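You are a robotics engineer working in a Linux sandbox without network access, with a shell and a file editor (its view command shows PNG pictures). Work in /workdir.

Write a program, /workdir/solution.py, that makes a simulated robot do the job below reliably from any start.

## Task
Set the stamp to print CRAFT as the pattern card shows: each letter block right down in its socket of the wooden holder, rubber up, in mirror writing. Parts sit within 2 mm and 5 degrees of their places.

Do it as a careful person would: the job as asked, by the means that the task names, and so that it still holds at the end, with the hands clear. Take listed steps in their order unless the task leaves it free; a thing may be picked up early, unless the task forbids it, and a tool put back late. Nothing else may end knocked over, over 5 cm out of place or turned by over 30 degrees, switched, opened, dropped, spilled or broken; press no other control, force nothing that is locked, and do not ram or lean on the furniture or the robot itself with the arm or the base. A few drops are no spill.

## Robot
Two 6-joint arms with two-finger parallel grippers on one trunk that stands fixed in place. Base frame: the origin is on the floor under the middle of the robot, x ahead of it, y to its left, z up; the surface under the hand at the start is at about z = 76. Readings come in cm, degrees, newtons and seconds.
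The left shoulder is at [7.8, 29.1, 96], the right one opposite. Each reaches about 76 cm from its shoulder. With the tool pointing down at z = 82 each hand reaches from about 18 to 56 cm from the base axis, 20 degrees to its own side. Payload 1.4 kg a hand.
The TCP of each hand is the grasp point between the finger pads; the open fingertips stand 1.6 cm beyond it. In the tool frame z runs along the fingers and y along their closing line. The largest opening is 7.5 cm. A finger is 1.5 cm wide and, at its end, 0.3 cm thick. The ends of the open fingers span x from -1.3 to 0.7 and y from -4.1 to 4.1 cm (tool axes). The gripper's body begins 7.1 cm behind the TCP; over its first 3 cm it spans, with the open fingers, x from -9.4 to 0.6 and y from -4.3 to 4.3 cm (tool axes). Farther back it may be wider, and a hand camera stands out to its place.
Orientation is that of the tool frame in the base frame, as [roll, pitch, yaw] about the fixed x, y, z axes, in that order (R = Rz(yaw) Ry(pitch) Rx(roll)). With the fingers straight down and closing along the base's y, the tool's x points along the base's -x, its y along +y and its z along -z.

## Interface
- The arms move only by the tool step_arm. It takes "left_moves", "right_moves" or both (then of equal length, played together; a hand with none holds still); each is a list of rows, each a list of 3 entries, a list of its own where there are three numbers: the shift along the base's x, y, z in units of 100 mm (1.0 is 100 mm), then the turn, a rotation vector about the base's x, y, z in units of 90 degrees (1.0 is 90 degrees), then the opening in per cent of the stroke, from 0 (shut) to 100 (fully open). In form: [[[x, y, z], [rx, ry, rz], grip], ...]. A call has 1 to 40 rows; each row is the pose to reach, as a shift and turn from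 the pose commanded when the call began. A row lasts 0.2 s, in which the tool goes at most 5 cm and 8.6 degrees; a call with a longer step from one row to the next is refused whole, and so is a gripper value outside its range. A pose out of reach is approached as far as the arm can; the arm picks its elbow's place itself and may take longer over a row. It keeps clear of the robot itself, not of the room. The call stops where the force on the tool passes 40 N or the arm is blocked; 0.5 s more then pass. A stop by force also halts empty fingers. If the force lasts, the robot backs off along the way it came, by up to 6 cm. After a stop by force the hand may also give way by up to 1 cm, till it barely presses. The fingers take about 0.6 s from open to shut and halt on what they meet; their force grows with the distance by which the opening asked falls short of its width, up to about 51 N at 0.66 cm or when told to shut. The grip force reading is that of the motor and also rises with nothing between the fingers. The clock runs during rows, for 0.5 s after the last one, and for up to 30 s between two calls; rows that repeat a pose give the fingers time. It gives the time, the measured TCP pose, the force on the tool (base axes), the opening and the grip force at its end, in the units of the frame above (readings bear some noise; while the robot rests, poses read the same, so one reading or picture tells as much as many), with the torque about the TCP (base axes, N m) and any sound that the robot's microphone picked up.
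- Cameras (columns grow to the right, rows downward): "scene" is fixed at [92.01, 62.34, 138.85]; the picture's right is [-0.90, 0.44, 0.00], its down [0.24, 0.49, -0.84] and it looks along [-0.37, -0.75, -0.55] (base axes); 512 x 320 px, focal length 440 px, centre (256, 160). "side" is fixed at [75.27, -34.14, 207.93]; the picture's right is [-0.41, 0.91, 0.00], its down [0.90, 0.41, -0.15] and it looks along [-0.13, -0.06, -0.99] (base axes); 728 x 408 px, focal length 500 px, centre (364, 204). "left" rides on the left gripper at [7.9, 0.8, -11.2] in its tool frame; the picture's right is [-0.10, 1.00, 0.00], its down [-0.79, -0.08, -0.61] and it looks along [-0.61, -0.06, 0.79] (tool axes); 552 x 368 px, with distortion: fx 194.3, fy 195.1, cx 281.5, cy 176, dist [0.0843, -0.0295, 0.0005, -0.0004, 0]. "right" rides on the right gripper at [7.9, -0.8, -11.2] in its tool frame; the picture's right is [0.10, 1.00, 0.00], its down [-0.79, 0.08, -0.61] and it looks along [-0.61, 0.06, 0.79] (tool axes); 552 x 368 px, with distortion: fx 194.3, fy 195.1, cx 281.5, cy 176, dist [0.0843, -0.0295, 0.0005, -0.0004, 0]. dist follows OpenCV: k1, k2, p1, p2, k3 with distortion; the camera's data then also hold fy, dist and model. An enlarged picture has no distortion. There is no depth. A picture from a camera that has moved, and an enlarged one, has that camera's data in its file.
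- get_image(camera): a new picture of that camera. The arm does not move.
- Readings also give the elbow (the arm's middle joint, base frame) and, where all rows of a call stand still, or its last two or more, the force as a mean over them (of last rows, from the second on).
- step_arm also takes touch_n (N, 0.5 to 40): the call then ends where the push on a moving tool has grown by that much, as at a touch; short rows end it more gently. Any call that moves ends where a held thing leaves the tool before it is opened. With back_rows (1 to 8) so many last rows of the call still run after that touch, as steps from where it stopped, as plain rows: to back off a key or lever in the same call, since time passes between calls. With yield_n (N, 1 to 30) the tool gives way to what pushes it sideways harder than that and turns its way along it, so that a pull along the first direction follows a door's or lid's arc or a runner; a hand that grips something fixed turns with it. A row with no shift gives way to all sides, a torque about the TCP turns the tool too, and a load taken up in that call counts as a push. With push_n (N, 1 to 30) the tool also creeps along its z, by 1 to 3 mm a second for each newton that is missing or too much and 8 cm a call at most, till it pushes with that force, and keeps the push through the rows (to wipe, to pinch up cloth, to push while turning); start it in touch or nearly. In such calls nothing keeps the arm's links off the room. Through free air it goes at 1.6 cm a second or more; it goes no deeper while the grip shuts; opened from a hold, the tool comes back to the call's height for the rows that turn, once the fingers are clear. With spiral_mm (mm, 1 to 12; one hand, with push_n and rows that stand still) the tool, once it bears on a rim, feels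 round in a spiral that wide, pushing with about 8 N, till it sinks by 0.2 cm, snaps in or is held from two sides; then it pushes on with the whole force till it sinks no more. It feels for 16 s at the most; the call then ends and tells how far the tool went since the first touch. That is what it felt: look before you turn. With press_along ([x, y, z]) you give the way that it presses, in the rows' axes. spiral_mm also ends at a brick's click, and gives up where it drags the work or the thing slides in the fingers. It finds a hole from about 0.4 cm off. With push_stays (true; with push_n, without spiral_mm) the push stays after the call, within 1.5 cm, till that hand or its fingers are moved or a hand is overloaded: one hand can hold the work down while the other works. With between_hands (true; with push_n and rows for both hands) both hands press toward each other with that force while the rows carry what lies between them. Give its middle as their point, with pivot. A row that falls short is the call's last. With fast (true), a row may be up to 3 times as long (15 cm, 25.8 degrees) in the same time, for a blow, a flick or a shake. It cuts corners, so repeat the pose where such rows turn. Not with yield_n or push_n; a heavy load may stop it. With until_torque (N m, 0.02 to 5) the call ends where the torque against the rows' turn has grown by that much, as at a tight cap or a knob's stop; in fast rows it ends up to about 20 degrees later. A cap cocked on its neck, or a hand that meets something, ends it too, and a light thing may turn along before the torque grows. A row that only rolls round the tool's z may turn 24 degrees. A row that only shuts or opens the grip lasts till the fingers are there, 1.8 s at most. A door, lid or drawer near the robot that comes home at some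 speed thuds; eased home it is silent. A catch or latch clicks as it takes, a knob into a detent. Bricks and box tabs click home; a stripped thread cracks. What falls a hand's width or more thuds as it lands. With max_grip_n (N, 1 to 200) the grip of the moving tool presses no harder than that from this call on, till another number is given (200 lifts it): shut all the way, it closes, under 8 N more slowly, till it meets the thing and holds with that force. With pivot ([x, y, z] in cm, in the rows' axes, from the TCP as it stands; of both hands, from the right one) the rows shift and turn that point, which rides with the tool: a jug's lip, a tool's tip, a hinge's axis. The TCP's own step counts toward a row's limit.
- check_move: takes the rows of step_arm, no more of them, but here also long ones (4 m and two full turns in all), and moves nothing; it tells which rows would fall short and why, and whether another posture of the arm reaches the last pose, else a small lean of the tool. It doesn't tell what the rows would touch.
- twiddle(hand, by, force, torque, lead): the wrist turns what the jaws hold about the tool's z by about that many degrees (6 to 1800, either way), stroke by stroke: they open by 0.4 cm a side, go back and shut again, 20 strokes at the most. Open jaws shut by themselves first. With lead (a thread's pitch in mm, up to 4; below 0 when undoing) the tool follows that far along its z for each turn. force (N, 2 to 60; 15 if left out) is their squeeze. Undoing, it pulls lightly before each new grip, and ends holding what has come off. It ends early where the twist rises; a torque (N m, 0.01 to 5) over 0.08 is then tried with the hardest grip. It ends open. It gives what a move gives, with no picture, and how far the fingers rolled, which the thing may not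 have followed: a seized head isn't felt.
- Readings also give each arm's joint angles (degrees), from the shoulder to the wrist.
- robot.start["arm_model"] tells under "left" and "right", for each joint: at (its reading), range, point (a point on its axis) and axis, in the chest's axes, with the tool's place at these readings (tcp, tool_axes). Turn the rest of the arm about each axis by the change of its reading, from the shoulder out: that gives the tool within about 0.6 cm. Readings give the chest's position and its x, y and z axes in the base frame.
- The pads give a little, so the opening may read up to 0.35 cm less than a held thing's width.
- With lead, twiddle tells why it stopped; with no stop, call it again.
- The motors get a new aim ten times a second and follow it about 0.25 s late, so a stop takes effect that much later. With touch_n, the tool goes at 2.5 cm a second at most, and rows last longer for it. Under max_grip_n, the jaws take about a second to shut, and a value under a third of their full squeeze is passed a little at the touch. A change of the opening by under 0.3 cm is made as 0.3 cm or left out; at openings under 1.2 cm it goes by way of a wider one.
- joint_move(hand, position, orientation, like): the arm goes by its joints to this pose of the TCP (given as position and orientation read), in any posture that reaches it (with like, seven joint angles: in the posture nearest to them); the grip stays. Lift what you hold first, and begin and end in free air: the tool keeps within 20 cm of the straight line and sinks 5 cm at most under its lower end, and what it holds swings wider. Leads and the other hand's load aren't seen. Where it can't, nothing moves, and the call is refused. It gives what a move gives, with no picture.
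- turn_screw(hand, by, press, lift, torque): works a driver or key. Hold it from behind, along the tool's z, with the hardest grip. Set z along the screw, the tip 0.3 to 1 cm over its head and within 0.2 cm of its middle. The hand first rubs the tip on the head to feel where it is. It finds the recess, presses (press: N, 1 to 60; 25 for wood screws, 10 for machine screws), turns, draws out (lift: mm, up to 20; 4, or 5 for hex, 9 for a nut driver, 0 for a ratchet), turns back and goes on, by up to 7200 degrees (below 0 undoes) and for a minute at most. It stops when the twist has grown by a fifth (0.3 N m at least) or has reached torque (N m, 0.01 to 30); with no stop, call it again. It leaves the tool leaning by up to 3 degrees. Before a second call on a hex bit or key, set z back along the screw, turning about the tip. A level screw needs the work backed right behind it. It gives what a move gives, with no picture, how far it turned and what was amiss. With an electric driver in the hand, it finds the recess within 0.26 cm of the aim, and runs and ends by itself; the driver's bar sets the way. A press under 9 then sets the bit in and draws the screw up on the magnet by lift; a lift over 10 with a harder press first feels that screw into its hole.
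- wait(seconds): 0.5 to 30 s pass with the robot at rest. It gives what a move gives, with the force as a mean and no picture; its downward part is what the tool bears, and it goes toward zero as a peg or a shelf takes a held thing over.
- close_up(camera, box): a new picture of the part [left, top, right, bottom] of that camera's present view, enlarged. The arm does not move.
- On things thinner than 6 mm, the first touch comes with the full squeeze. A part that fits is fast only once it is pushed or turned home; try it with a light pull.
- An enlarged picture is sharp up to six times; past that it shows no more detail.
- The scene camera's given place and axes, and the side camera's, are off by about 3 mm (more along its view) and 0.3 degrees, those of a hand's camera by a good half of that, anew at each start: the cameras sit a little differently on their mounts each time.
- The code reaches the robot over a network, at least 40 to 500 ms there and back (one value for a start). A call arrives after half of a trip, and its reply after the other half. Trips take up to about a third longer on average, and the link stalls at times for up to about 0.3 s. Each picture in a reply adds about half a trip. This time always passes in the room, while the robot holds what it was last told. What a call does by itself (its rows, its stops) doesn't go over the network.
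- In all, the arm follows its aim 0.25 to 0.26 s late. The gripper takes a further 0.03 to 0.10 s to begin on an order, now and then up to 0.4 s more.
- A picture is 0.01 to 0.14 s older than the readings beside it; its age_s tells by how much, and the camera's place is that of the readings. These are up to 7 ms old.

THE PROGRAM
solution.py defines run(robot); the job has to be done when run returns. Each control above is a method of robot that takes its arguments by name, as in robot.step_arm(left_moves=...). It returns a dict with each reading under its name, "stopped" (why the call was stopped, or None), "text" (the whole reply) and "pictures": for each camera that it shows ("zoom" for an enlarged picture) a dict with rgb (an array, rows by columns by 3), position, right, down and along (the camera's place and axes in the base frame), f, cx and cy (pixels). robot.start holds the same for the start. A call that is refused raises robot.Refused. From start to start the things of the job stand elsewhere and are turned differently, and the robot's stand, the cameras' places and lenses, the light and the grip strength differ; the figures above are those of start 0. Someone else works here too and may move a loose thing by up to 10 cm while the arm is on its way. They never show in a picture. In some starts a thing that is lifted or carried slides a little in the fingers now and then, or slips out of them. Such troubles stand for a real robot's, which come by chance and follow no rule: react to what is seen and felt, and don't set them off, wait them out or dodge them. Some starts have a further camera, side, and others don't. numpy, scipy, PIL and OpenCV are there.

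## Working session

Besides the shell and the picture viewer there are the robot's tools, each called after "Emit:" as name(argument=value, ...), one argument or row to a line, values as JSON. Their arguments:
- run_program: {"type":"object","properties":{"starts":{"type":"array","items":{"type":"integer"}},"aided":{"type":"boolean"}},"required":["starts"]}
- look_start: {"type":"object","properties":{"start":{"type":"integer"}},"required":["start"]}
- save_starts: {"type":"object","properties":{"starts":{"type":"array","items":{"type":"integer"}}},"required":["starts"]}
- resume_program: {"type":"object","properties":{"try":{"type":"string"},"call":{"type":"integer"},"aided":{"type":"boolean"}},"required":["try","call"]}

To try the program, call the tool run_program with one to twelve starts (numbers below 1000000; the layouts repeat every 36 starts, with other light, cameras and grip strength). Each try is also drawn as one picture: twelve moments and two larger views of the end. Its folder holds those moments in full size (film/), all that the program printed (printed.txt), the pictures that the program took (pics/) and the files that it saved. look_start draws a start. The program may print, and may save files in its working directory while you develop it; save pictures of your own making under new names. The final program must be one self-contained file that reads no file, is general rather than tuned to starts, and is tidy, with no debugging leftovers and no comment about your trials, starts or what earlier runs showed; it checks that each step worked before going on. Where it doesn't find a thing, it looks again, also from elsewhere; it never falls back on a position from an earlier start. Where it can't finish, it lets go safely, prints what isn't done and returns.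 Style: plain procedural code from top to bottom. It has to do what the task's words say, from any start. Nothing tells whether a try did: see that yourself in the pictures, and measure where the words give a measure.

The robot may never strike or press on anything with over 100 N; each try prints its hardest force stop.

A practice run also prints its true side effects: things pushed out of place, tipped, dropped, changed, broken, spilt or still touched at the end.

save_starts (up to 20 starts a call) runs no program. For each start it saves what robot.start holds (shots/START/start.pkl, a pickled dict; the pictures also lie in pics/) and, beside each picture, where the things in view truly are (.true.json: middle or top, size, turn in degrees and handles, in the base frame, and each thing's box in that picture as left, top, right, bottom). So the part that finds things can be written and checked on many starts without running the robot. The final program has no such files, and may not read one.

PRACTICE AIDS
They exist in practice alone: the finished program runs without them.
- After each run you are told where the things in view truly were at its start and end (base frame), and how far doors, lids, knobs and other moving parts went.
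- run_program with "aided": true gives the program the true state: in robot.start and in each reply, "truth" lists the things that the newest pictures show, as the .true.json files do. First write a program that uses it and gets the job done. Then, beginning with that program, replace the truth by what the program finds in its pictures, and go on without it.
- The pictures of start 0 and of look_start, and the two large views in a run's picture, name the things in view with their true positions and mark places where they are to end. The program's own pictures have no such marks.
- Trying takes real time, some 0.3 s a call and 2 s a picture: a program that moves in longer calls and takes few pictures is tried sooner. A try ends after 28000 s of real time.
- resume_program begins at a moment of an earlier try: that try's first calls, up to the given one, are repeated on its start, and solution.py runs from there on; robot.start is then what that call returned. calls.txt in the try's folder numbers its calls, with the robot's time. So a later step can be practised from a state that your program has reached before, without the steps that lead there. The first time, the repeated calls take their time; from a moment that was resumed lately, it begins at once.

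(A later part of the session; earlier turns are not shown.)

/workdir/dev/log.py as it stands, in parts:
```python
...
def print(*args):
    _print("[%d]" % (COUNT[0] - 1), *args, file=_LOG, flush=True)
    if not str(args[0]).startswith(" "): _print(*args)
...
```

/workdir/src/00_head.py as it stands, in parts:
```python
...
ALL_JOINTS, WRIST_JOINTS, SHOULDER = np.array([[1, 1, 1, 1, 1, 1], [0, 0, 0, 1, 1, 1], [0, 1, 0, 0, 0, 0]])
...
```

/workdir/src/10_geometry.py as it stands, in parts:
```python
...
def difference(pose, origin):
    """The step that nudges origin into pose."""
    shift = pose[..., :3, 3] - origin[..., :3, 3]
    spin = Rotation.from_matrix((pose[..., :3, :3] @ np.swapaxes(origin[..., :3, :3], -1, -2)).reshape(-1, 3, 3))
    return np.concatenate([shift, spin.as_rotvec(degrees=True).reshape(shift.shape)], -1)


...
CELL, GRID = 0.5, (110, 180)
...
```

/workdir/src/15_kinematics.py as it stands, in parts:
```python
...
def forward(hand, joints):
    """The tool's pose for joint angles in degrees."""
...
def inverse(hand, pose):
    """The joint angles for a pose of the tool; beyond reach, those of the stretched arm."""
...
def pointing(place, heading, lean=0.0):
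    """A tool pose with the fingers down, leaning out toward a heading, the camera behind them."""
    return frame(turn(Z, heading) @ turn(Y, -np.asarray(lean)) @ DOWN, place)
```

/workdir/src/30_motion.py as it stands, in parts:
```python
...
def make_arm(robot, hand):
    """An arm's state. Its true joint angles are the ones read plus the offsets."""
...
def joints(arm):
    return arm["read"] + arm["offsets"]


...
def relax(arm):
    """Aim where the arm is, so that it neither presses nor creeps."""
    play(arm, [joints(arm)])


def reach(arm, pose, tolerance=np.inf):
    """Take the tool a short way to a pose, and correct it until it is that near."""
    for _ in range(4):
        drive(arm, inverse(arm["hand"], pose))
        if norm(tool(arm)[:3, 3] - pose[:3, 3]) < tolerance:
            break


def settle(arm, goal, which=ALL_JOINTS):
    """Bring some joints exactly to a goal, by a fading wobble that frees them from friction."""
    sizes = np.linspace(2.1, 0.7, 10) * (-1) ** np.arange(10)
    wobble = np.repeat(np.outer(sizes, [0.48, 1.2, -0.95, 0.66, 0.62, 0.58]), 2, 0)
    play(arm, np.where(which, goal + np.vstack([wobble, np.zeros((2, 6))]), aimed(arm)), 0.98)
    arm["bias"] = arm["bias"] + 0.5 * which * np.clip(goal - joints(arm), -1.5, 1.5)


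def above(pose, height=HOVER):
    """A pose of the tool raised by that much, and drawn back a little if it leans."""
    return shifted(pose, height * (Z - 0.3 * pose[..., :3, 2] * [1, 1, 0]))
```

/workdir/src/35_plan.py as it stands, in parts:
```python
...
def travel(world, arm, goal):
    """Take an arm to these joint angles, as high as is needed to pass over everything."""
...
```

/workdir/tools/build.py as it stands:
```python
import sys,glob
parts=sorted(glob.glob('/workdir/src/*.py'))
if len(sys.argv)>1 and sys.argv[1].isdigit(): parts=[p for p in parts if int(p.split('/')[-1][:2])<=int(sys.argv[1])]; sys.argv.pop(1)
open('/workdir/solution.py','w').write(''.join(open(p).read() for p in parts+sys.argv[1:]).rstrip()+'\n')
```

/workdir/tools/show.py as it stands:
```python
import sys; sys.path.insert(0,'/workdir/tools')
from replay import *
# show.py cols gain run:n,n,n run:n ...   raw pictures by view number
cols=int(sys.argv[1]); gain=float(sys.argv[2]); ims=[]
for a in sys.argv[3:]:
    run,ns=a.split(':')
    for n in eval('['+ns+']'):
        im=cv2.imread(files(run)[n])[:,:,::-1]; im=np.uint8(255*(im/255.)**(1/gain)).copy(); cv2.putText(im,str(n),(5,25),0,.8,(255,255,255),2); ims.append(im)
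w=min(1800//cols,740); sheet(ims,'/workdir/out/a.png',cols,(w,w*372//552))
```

```bash
cd /workdir && grep -E "landing|settled|seated|tip in|at grasp" runs/012_start0/log.txt | cut -c1-140 | head -48; tail -n 2 runs/012_start0/log.txt runs/012_start7/log.txt | cut -c1-220; tail -n 4 runs/012_start19/log.txt | cut -c1-200; python3 tools/show.py 3 1.6 012_start0:-1 012_start7:-1 012_start19:-1
```

```text
[30]   at grasp [-0.12 -0.07  0.03 -0.08  0.37 -0.09] seen shift [ 0.2  -0.07 -0.05  0.01 -0.01 -0.4 ]
[35]   at grasp [-0.09  0.1  -0.09  0.03  0.25 -0.04] seen shift [ 0.08  0.02 -0.01  0.01  0.    0.05]
[43]   landing [ 0.19 -0.45 -0.05 -0.88 -0.91 -0.07] height 0.73
[43]   settled [-0.07  0.16 -0.3   0.03  0.01 -0.03] step [-0.97 -0.1   0.06] expect [-0.01  0.13 -0.05  0.19 -0.47 -0.11]
[45]   landing [ 0.01  0.1  -0.05 -0.05 -0.05  0.07] height 0.65
[45]   settled [-0.01  0.12 -0.17  0.08  0.03 -0.16] step [ 0.17  0.13 -0.07] expect [-0.03  0.03 -0.05 -0.29  0.02 -0.17]
[47]   landing [-0.04  0.02 -0.05 -0.27  0.05 -0.16] height 0.67
[49]   tip in block [[-0.14 -0.22  0.21]]
[51]   seated C [ 0.02 -0.12  0.07 -4.77  0.17  0.14] share 0.98 merit 11.80 sure 9.89 match 0.91 score 7.03
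[54]   at grasp [-0.05 -0.09  0.01 -0.09  0.09 -0.28] seen shift [ 0.06 -0.17  0.2   0.    0.   -0.79]
[62]   landing [ 0.31 -0.38 -0.05 -0.83 -0.81 -0.24] height 0.67
[62]   settled [-0.02  0.01  0.07 -0.45 -0.04  0.04] step [-1.1   0.12  0.2 ] expect [-0.07  0.15 -0.05  0.25 -0.03  0.02]
[64]   landing [-0.06  0.14 -0.05  0.25 -0.09 -0.14] height 0.74
[64]   settled [-0.1   0.04 -0.1  -0.01  0.07  0.18] step [0.34 0.12 0.11] expect [ 0.03  0.08 -0.05 -0.06 -0.2   0.09]
[66]   landing [-0.04  0.03 -0.05 -0.09 -0.17  0.14] height 0.73
[68]   tip in block [[-0.13 -0.33  0.35]]
[70]   seated R [ 0.03 -0.08  0.07 -4.93  0.36  0.36] share 0.97 merit 12.40 sure 8.30 match 0.87 score 7.76
[73]   at grasp [ 0.17  0.19  0.16  0.05 -0.19  0.12] seen shift [-0.03  0.1   0.05  0.01 -0.01  0.3 ]
[81]   landing [-0.33 -0.31 -0.05 -0.62  0.94 -0.34] height 1.22
[81]   settled [-0.03  0.09  0.43  0.03 -0.04 -0.07] step [-0.89 -0.04  0.36] expect [-0.09 -0.16 -0.05 -0.19  0.39 -0.09]
[83]   landing [-0.09 -0.15 -0.05 -0.39  0.49  0.  ] height 0.96
[83]   settled [ 0.09  0.07  0.52 -0.65  0.04 -0.13] step [-0.36  0.08 -0.01] expect [ 0.    0.15 -0.05  0.25  0.1  -0.04]
[85]   landing [ 0.06  0.05 -0.05  0.1   0.19 -0.07] height 0.74
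[85]   settled [ 0.07 -0.12 -0.91  0.6  -0.02  0.15] step [0.16 0.04 0.06] expect [ 0.01  0.07 -0.05 -0.13  0.38  0.21]
[87]   landing [ 0.04  0.09 -0.05  0.    0.36  0.18] height 1.47
[87]   settled [-0.14 -0.    0.24  0.33  0.2   0.02] step [ 0.17 -0.12 -0.17] expect [-0.13 -0.22 -0.05 -0.4   0.86 -0.08]
[89]   landing [-0.21 -0.14 -0.05 -0.37  0.87  0.01] height 1.37
[89]   settled [ 0.03  0.08  0.23 -0.09  0.06  0.06] step [-0.51 -0.19  0.02] expect [-0.06  0.   -0.05 -0.1   0.43  0.1 ]
[93]   tip in block [[-0.08 -0.25  0.41]]
[95]   seated A [-0.08 -0.21  0.06 -3.95 -0.61 -0.51] share 0.98 merit 12.18 sure 9.77 match 0.91 score 7.42
[98]   at grasp [-0.13  0.18 -0.24  0.14  0.42 -0.01] seen shift [-0.1  -0.11 -0.05 -0.01  0.   -0.14]
[106]   landing [-0.14 -0.43 -0.05 -1.17  0.96 -0.36] height 0.73
[106]   settled [ 0.06 -0.09  0.61 -0.61 -0.09 -0.02] step [-0.83  0.56  0.31] expect [ 0.01  0.06 -0.05  0.02  0.52  0.03]
==> runs/012_start0/log.txt <==
[107]   holder [43.51 -4.07 79.28 -0.09  1.55  1.38]
[108]   held F [-0.04  0.    0.11 -0.02  0.71 -0.08] free [ 0.   -0.02 -0.    0.61 -0.    0.23] share 0.39 share 0.48 merit 11.52 sure 8.09 match 0.79 score 8.51

==> runs/012_start7/log.txt <==
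[99]   opening 2.12 [ 0.02 -0.04  0.01 -0.02 -0.4  -0.15]
[100]   held F [-0.09  0.1   0.15  0.05  0.86 -0.09] free [ 0.    0.01 -0.    0.57 -0.    0.04] share 0.34 share 0.39 merit 10.84 sure 8.27 match 0.73 score 8.20
[29]   holder [ 45.91 -18.77  78.79   2.99   0.05   0.4 ]
[30]   saw C [47.65 -8.56 77.76] [47.77 -8.42 77.71] up [ 0.   -1.   -0.03] share 0.65 merit 12.44 sure 12.35 match 0.49 score 9.50
[30]   grasp C right askew/tilt/short 0.0 0.0 0.0 k 3 phi 50 cost 7.2 [ 17.  47.  -5. -51.  39.  76.]
[31]   saw C [47.77 -8.42 77.73] None
```

View /workdir/out/a.png

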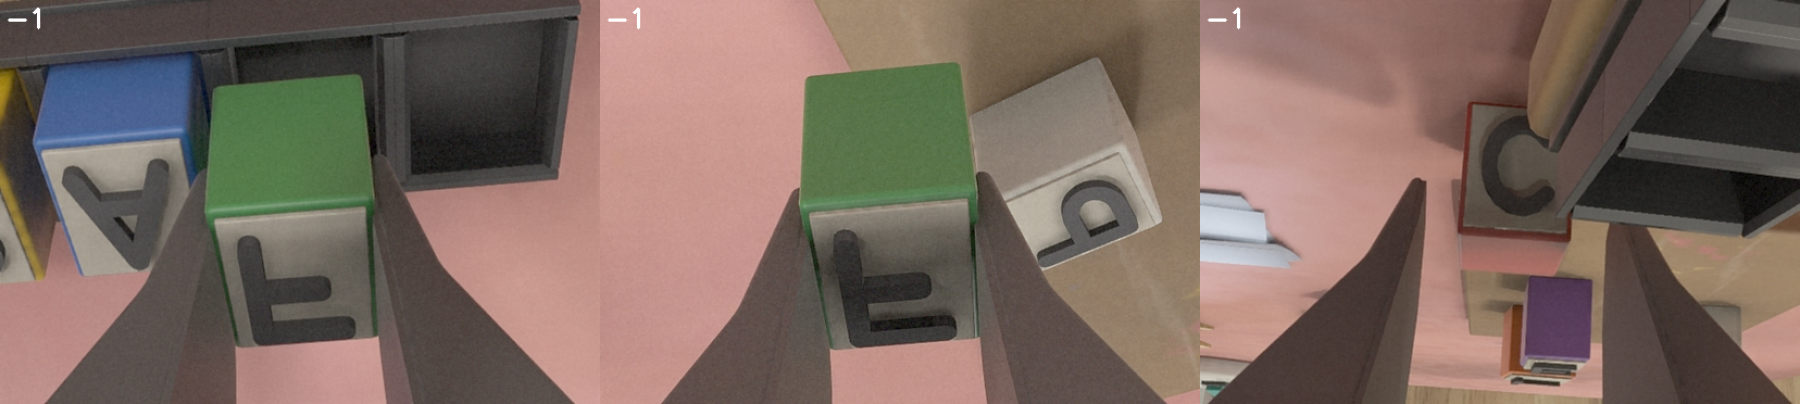

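```bash
cd /workdir && cat > dev/sys2.py <<'E'
_send=send
def send(arm,commands,grips):
    hand=arm["hand"]; robot=arm["robot"]
    class R:
        def step_arm(self,**k):
            r=robot.step_arm(**k); arm["raw"]=np.array(r[hand+"_joint angles"]); arm["text"]=r["text"]; return r
    arm["robot"]=R()
    try: _send(arm,commands,grips)
    finally: arm["robot"]=robot
def run(robot):
    arms=[make_arm(robot,h) for h in ("right","left")]
    world={"arms":arms,"blocks":{},"holder":None,"card":None,"seated":[],"free":np.zeros(GRID,bool)}
    for arm in arms[::-1]:
        g=joints(arm); settle(arm,g); print(" start offset",arm["read"]-arm["command"],difference(forward(arm["hand"],arm["read"]),forward(arm["hand"],arm["command"])))
        arm["bias"]=np.zeros(6); arm["command"]=arm["read"]
        P=pointing([44,-4,88],0,10)
        travel(world,arm,inverse(arm["hand"],above(P)))
        for k in range(2):
            reach(arm,above(P,2)); print(" drive",joints(arm)-inverse(arm["hand"],above(P,2)))
            reach(arm,P); print(" drive",joints(arm)-inverse(arm["hand"],P),arm["raw"])
            for i in range(4):
                g=joints(arm); relax(arm); d=joints(arm)-g
                g=joints(arm)+np.array([0,0,0,.4,.2,0])*(-1)**i; settle(arm,g,WRIST_JOINTS); print("  relax",d,"wrist",joints(arm)-g,arm["raw"])
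            g=joints(arm); settle(arm,g); print(" all",joints(arm)-g,"bias",arm["bias"])
            reach(arm,above(P))
E
python3 tools/build.py 50 dev/sys2.py dev/log.py
```

```text
(no output)
```

Emit:
run_program(
  starts=[0],
  aided=true,
)

```text
start 0: the program ran to its end; ended at 173 s after 54 calls; force stops 0; side effects: none; picture: runs/013_start0/film.png
truly, at the start (base frame, cm): stamp holder middle [44.1, -3.9, 77.5], turned -89.0 degrees; red letter block middle [32.1, -1.8, 77.5], turned 83.0 degrees; yellow letter block middle [53.2, 0.6, 77.5], turned -49.0 degrees; blue letter block middle [48.7, 23.3, 78.3], turned 163.0 degrees; green letter block middle [34.6, 11.9, 77.5], turned -167.0 degrees; orange letter block middle [46.5, 18.6, 78.3], turned -96.0 degrees; white letter block middle [40.5, 16.0, 78.3], turned -82.0 degrees; letter board middle [43.5, 16.1, 76.4], turned -88.0 degrees; purple letter block middle [46.5, 13.7, 78.3], turned 2.0 degrees; stamp pattern card middle [43.1, -26.0, 81.5], turned -83.0 degrees; pen cap middle [56.6, 30.6, 76.6], turned -169.0 degrees; felt pen middle [55.6, 35.9, 76.6], turned -169.0 degrees
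truly, at the end (base frame, cm): stamp holder middle [44.1, -3.9, 77.5], turned -89.0 degrees; red letter block middle [32.1, -1.8, 77.5], turned 83.0 degrees; yellow letter block middle [53.2, 0.6, 77.5], turned -49.0 degrees; blue letter block middle [48.7, 23.3, 78.3], turned 163.0 degrees; green letter block middle [34.6, 11.9, 77.5], turned -167.0 degrees; orange letter block middle [46.5, 18.6, 78.3], turned -96.0 degrees; purple letter block middle [46.5, 13.7, 78.3], turned 2.0 degrees; white letter block middle [40.5, 16.0, 78.3], turned -82.0 degrees; stamp pattern card middle [43.1, -26.0, 81.5], turned -83.0 degrees; letter board middle [43.5, 16.1, 76.4], turned -88.0 degrees; folded paper strip middle [67.5, -2.7, 76.4], its own corners [[57.0, -5.8, 76.0], [72.1, -3.3, 76.2], [75.2, 0.2, 76.3], [56.7, -3.1, 76.1]], 94% lying open; folded paper strip middle [73.9, 4.5, 76.5], its own corners [[73.3, 12.8, 76.3], [71.9, -3.5, 76.2], [74.9, 0.2, 76.3], [76.6, 15.2, 76.1]], 94% lying open; paper strip middle [71.5, 11.5, 76.1], its own corners [[86.4, 10.8, 76.2], [56.9, 14.7, 76.2], [56.6, 12.0, 76.1], [86.0, 8.2, 76.1]], 100% lying open; paper strip middle [71.8, 12.4, 76.1], its own corners [[86.5, 14.0, 76.3], [56.9, 13.2, 76.1], [57.0, 10.6, 76.1], [86.6, 11.8, 76.2]], 100% lying open; paper strip middle [72.4, -18.9, 76.1], its own corners [[81.3, -6.8, 76.1], [61.8, -29.4, 76.1], [63.7, -31.1, 76.1], [83.1, -8.5, 76.1]], 100% lying open; paper strip middle [71.7, 15.2, 76.0], its own corners [[86.5, 16.9, 76.1], [56.8, 16.0, 76.1], [56.9, 13.4, 76.1], [86.6, 14.3, 76.1]], 100% lying open
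```

```bash
cd /workdir && cat runs/013_start0/log.txt | cut -c5-170
```

```text
  start offset [ 0.    0.14 -0.24  0.14  0.09 -0.2 ] [ 0.05  0.02  0.03  0.1  -0.   -0.2 ]
  drive [ 0.08 -2.75 11.2  -4.8  -0.22  0.27]
  drive [-0.19 -1.65 10.54 -2.56 -0.16  0.23] [41.  69.8  0.  24.2 84.7 96.4 40.6]
   relax [ 0.07 -0.04  0.47 -0.35 -0.06  0.13] wrist [-0.05  0.55  1.65 -1.03 -0.08  0.14] [40.9 70.2  0.  26.6 83.5 96.4 40.8]
   relax [ 0.09 -0.12  0.28 -0.24 -0.08 -0.09] wrist [-0.07  0.07  1.08 -0.3  -0.05 -0.02] [40.9 70.2  0.  27.8 82.7 96.1 40.7]
   relax [ 0.1   0.03  0.62 -0.08 -0.1   0.01] wrist [-0.06  0.31 -1.12  0.6   0.03 -0.02] [40.9 70.5  0.  27.4 83.5 96.2 40.7]
   relax [ 0.11 -0.2   0.48 -0.41 -0.01 -0.01] wrist [-0.09 -0.01  0.25 -0.31 -0.05  0.06] [40.8 70.4  0.  28.  82.5 96.  40.7]
  all [ 0.25 -0.82  2.59 -0.63 -0.19 -0.13] bias [-0.13  0.41 -0.75  0.84  0.17 -0.01]
  drive [-0.08  0.11  7.8  -4.71  0.03  0.2 ]
  drive [-0.13 -1.06  8.98 -2.54  0.12  0.22] [40.9 70.5  0.  22.5 84.7 96.6 40.6]
   relax [-0.09  1.07 -2.31  0.47  0.01  0.04] wrist [-0.09 -1.14  2.41 -0.7   0.16  0.07] [41.1 70.4  0.  22.6 85.  97.  40.6]
   relax [-0.03  0.14  0.1  -0.01 -0.05  0.04] wrist [ 0.05 -0.66  1.56  0.09 -0.18 -0.03] [41.1 69.9  0.  24.4 84.5 96.6 40.6]
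   relax [ 0.07 -0.05  2.29 -0.55 -0.01 -0.08] wrist [ 0.09 -0.15  1.35 -1.24  0.04  0.24] [40.9 69.4  0.  28.4 83.  96.8 40.8]
   relax [ 0.14 -0.22  1.75 -0.25 -0.04  0.01] wrist [-0.13  0.38 -1.36  0.96  0.03 -0.1 ] [40.9 69.8  0.  28.4 83.5 96.6 40.7]
  all [-0.26  0.55  2.36 -0.05  0.07  0.23] bias [ 0.    0.13 -1.5   1.31  0.12 -0.21]
  start offset [-0.12  0.2   0.44 -0.24 -0.01  0.12] [-0.07 -0.03 -0.25  0.14  0.38  0.  ]
  drive [ 0.05  0.28 -0.25  0.15 -0.11  0.03]
  drive [ 0.17 -0.17  1.25 -0.75 -0.14 -0.  ] [33.5 46.   0.  63.  63.  95.6 33. ]
   relax [ 0.06  0.05 -0.13  0.14 -0.09 -0.07] wrist [ 0.06 -0.04  0.06  0.16 -0.17 -0.01] [33.7 45.9  0.  63.  63.7 95.7 33.1]
   relax [0. 0. 0. 0. 0. 0.] wrist [ 0.    0.1   0.35 -0.15 -0.01 -0.09] [33.7 46.   0.  63.5 63.  95.9 33.2]
   relax [ 0.03  0.01 -0.03  0.03 -0.   -0.03] wrist [ 0.   -0.01  0.01  0.25 -0.1   0.14] [33.7 46.   0.  63.5 63.7 95.8 33.1]
   relax [ 0.04  0.   -0.    0.01 -0.01 -0.04] wrist [-0.04 -0.1  -0.34  0.23  0.05  0.09] [33.8 45.9  0.  63.  63.6 96.  33.1]
  all [-0.03 -0.13 -0.18  0.1  -0.03 -0.05] bias [ 0.01  0.07  0.09 -0.29  0.13 -0.04]
  drive [ 0.06  0.13 -0.25  0.03 -0.05  0.04]
  drive [ 0.12 -0.26  0.27 -0.42  0.07 -0.08] [33.5 45.8  0.  62.2 63.2 95.5 33.1]
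   relax [ 0.08 -0.06 -0.06  0.04 -0.07 -0.07] wrist [-0.03 -0.01  0.07 -0.11 -0.01 -0.21] [33.6 45.7  0.  62.2 63.5 95.3 33.4]
   relax [ 0.04 -0.01 -0.28  0.15  0.02 -0.03] wrist [ 0.01 -0.12  0.22 -0.09  0.08  0.13] [33.6 45.7  0.  61.9 63.3 95.4 33.3]
   relax [ 0.05 -0.02  0.04 -0.01 -0.01 -0.05] wrist [ 0.09  0.1  -0.2  -0.13 -0.1  -0.11] [33.8 45.7  0.  61.9 63.5 95.3 33.4]
   relax [-0.02  0.01 -0.01  0.    0.    0.02] wrist [-0.05  0.02 -0.04  0.04  0.04 -0.11] [33.7 45.7  0.  62.  63.1 95.4 33.5]
  all [ 0.24  0.06  0.14  0.1  -0.09 -0.26] bias [-0.1   0.04  0.02 -0.2   0.18  0.24]
```

```bash
cd /workdir && wc -l src/*.py dev/*.py tools/*.py && cat src/00_head.py src/10_geometry.py src/15_kinematics.py
```

```text
   67 src/00_head.py
   74 src/10_geometry.py
   38 src/15_kinematics.py
  283 src/20_vision.py
   73 src/25_holder.py
  105 src/30_motion.py
  180 src/35_plan.py
  165 src/40_look.py
  207 src/50_handle.py
   16 dev/first.py
   34 dev/log.py
   14 dev/survey.py
   25 dev/sys2.py
   47 dev/sysid.py
    4 tools/build.py
   24 tools/cal_holder.py
   13 tools/data.py
   33 tools/explore_head.py
   33 tools/kin.py
   10 tools/kin0.py
   32 tools/replay.py
    9 tools/show.py
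   41 tools/t_block.py
   14 tools/t_card0.py
   14 tools/t_col.py
   27 tools/t_col2.py
   22 tools/t_edges.py
    9 tools/t_h2.py
   13 tools/t_h3.py
    9 tools/t_held.py
   24 tools/t_holder.py
   38 tools/t_kin.py
   20 tools/t_lay.py
   39 tools/t_plan.py
   11 tools/t_side.py
   13 tools/t_sys.py
    8 tools/truth.py
    6 tools/v1.py
   13 tools/v2.py
   27 tools/v3.py
 1834 total
"""Set the letter blocks C, R, A, F, T into the stamp's holder, in mirror writing.

Lengths are in cm and angles in degrees; poses are 4 x 4 matrices in the base frame. A block's
frame has x across its letter, y up along it and z out of its rubber. The holder's frame lies in
the middle of its rim, with x along the sockets and y away from the robot.
"""
import itertools

import cv2
import numpy as np
from numpy.linalg import inv, norm
from scipy.optimize import least_squares
from scipy.spatial.transform import Rotation

X, Y, Z = np.eye(3)
WORD = "CRAFT"
SPARE_LETTERS = "EP"

# The table, the blocks, the holder and the pattern card.
TABLE = 76.0
TABLE_TINT = np.float32([1.0, 0.63, 0.57])
BODY = np.array([1.1, 1.4, 1.4])
EDGE_RADIUS = 0.08
PAD = np.array([0.98, 1.28, 1.52])
LETTER_TOP = 1.67
PITCH = 2.76
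RIM = 3.1
SOCKET_DEPTH = 1.1
CARD = np.array([10.0, 4.8, 11.1])
# Measured against the table's colour: hue from, hue to, least saturation.
COLOURS = {"C": (-10, 14, 0.27), "R": (54, 92, 0.46), "A": (212, 231, 0.36), "F": (113, 150, 0.28),
           "T": (27, 46, 0.45), "E": (234, 265, 0.27), "P": (150, 200, 0.17),
           "pad": (152, 196, 0.17), "grey": (140, 240, 0.08), "wood": (35, 115, 0.16)}
# The strokes of the letters as they stand on the rubber.
GLYPHS = {
    "C": [[(-0.55, 0.58), (-0.3, 0.8), (0, 0.85), (0.3, 0.7), (0.52, 0.35), (0.57, 0), (0.52, -0.35), (0.3, -0.7),
           (0, -0.85), (-0.3, -0.8), (-0.55, -0.58)]],
    "R": [[(0.58, -0.85), (0.58, 0.85), (-0.1, 0.85), (-0.45, 0.7), (-0.58, 0.4), (-0.45, 0.1), (-0.1, -0.03),
           (0.58, -0.03)], [(-0.05, -0.05), (-0.58, -0.85)]],
    "A": [[(-0.6, -0.85), (0, 0.85), (0.6, -0.85)], [(-0.38, -0.28), (0.38, -0.28)]],
    "F": [[(0.56, -0.85), (0.56, 0.85), (-0.6, 0.85)], [(0.56, 0), (-0.33, 0)]],
    "T": [[(-0.6, 0.85), (0.6, 0.85)], [(0, 0.85), (0, -0.85)]],
    "E": [[(-0.6, -0.85), (0.56, -0.85), (0.56, 0.85), (-0.6, 0.85)], [(0.56, 0), (-0.33, 0)]],
    "P": [[(0.58, -0.85), (0.58, 0.85), (-0.1, 0.85), (-0.45, 0.7), (-0.58, 0.4), (-0.45, 0.1), (-0.1, -0.03),
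           (0.58, -0.03)]],
}

# The arms. Joints in order: swing, shoulder, elbow, wrist pitch, wrist side, roll.
BASES = {"left": np.array([6.0, 30.0, 96.0]), "right": np.array([6.0, -30.0, 96.0])}
UPPER_ARM, FOREARM, WRIST, TOOL = np.array([[0, 0, 26.4], [24.5, 0, 6], [0, 0, -7.4], [4.4, 0, 16.63]])
DOWN = np.diag([-1.0, 1.0, -1.0])
JOINT_LOW = np.array([-145, -85, -70, -175, -85, -116])
JOINT_HIGH = np.array([145, 115, 82, -3, 85, 116])
ENCODER_ERROR = np.array([0.7, 0.6, 0.8, 2.2, 1.1, 2.3])
FRICTION = np.array([0.33, 1.2, 0.85, 0.6, 0.62, 0.47])
ALL_JOINTS, WRIST_JOINTS, SHOULDER = np.array([[1, 1, 1, 1, 1, 1], [0, 0, 0, 1, 1, 1], [0, 1, 0, 0, 0, 0]])
STROKE = 7.5
FINGERTIP = np.array([0, 0, 1.8])
# Cuts through a finger: z, least x, greatest x, thickness.
FINGER = np.array([(1.6, -0.5, 0.6, 0.25), (-0.3, -2.5, 0.7, 0.55), (-1.9, -4.5, 0.7, 1.0), (-2.9, -6.5, 0.7, 1.4),
                   (-3.7, -9.4, 0.7, 1.7), (-7.1, -9.4, 0.7, 2.3)])
HOVER = 5.0
FINGER_ROOM = 1.6
REGRASP = 3.0
TIPS = np.array([-20, -10, 0, 10, 20])


# ---------------------------------------------------------------- frames

def turn(axis, degrees):
    """Rotation matrices about an axis, for one angle or an array of them."""
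    vectors = np.multiply.outer(np.radians(degrees), np.asarray(axis, float))
    return Rotation.from_rotvec(vectors.reshape(-1, 3)).as_matrix().reshape(vectors.shape + (3,))


def frame(rotation=np.eye(3), place=(0, 0, 0)):
    """4 x 4 poses from rotations and places."""
    shape = np.broadcast_shapes(np.shape(rotation)[:-2], np.shape(place)[:-1])
    pose = np.zeros(shape + (4, 4))
    pose[..., :3, :3], pose[..., :3, 3], pose[..., 3, 3] = rotation, place, 1
    return pose


def carry(pose, points):
    """Points of a frame, given in the frame that its pose is given in."""
    return points @ np.swapaxes(pose[..., :3, :3], -1, -2) + pose[..., None, :3, 3]


def shifted(pose, shift):
    return frame(pose[..., :3, :3], pose[..., :3, 3] + shift)


def nudged(pose, steps):
    """A pose shifted by steps[:3] and turned about its own origin by steps[3:] (degrees)."""
    spin = Rotation.from_rotvec(steps[..., 3:], degrees=True).as_matrix()
    return frame(spin @ pose[..., :3, :3], pose[..., :3, 3] + steps[..., :3])


def difference(pose, origin):
    """The step that nudges origin into pose."""
    shift = pose[..., :3, 3] - origin[..., :3, 3]
    spin = Rotation.from_matrix((pose[..., :3, :3] @ np.swapaxes(origin[..., :3, :3], -1, -2)).reshape(-1, 3, 3))
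    return np.concatenate([shift, spin.as_rotvec(degrees=True).reshape(shift.shape)], -1)


def angle_between(pose, other):
    return norm(difference(pose, other)[..., 3:], axis=-1)


def squared(pose, direction):
    """The pose turned so that its axis which is nearest to a direction lies right along it."""
    axis = pose[:3, abs(direction @ pose[:3, :3]).argmax()]
    spin = np.cross(axis * np.sign(axis @ direction), direction)
    return nudged(pose, np.append(np.zeros(3), np.degrees(spin / np.sinc(np.arcsin(norm(spin)) / np.pi))))


def lattice(xs, ys, zs):
    return np.array(list(itertools.product(xs, ys, zs)), float)


def corners(half_x, half_y, low, high):
    return lattice((-half_x, half_x), (-half_y, half_y), (low, high))


def ramp(value, zero, one):
    return np.clip((value - zero) / (one - zero), 0, 1)


BODY_CORNERS = corners(BODY[0], BODY[1], -BODY[2], BODY[2])
PAD_CORNERS = corners(PAD[0], PAD[1], BODY[2], PAD[2])
WALLS = corners(2.5 * PITCH, 1.68, -SOCKET_DEPTH, 0)
PLATE = corners(2.5 * PITCH, 1.83, -1.34, -SOCKET_DEPTH)
FRONT_WALL = lattice((-2.5 * PITCH, 2.5 * PITCH), (-1.83, -BODY[1]), (-RIM, 0))
# The six ways in which a block can rest, and the turns that leave its body's shape as it is.
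RESTS = np.array([turn(X, 0), turn(X, 90), turn(X, -90), turn(Y, 90), turn(Y, -90), turn(X, 180)])
TWINS = frame(np.array([turn(X, a) @ turn(Z, b) for a in (0, 90, 180, 270) for b in (0, 180)]))
# A grid on the table.
CELL, GRID = 0.5, (110, 180)
CELLS = lattice(12 + CELL * np.arange(GRID[0]), CELL * np.arange(GRID[1]) - 45, [TABLE])


# ---------------------------------------------------------------- arm kinematics

def forward(hand, joints):
    """The tool's pose for joint angles in degrees."""
    swing, shoulder, elbow, pitch, side, roll = np.moveaxis(joints, -1, 0)
    lean = turn(Y, shoulder + elbow + pitch)
    wrist = 2 * X + turn(Y, shoulder) @ UPPER_ARM + turn(Y, shoulder + elbow) @ FOREARM + lean @ WRIST
    rotation = turn(Z, swing) @ lean @ turn(X, side) @ turn(Z, roll) @ DOWN
    return frame(rotation, BASES[hand] + (turn(Z, swing) @ wrist[..., None])[..., 0] + rotation @ TOOL)


def inverse(hand, pose):
    """The joint angles for a pose of the tool; beyond reach, those of the stretched arm."""
    wrist = pose[..., :3, 3] - pose[..., :3, :3] @ TOOL - BASES[hand]
    swing = np.arctan2(wrist[..., 1], wrist[..., 0])
    rest = turn(Z, -np.degrees(swing)) @ pose[..., :3, :3] @ DOWN
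    lean = np.arctan2(rest[..., 0, 2], rest[..., 2, 2])
    out = np.hypot(wrist[..., 0], wrist[..., 1]) - 2 - WRIST[2] * np.sin(lean)
    up = wrist[..., 2] - WRIST[2] * np.cos(lean)
    upper, fore = norm(UPPER_ARM), norm(FOREARM)
    bend = np.arccos(np.clip((out ** 2 + up ** 2 - upper ** 2 - fore ** 2) / (2 * upper * fore), -1, 1))
    shoulder = np.arctan2(out, up) - np.arctan2(fore * np.sin(bend), upper + fore * np.cos(bend))
    elbow = bend - np.arctan2(FOREARM[0], FOREARM[2])
    return np.degrees(np.stack([swing, shoulder, elbow, lean - shoulder - elbow,
                                np.arcsin(np.clip(-rest[..., 1, 2], -1, 1)),
                                np.arctan2(rest[..., 1, 0], rest[..., 1, 1])], -1))


def leeway(joints):
    """Degrees left to the nearest joint limit."""
    return np.minimum(joints - JOINT_LOW, JOINT_HIGH - joints).min(-1)


def pointing(place, heading, lean=0.0):
    """A tool pose with the fingers down, leaning out toward a heading, the camera behind them."""
    return frame(turn(Z, heading) @ turn(Y, -np.asarray(lean)) @ DOWN, place)
```

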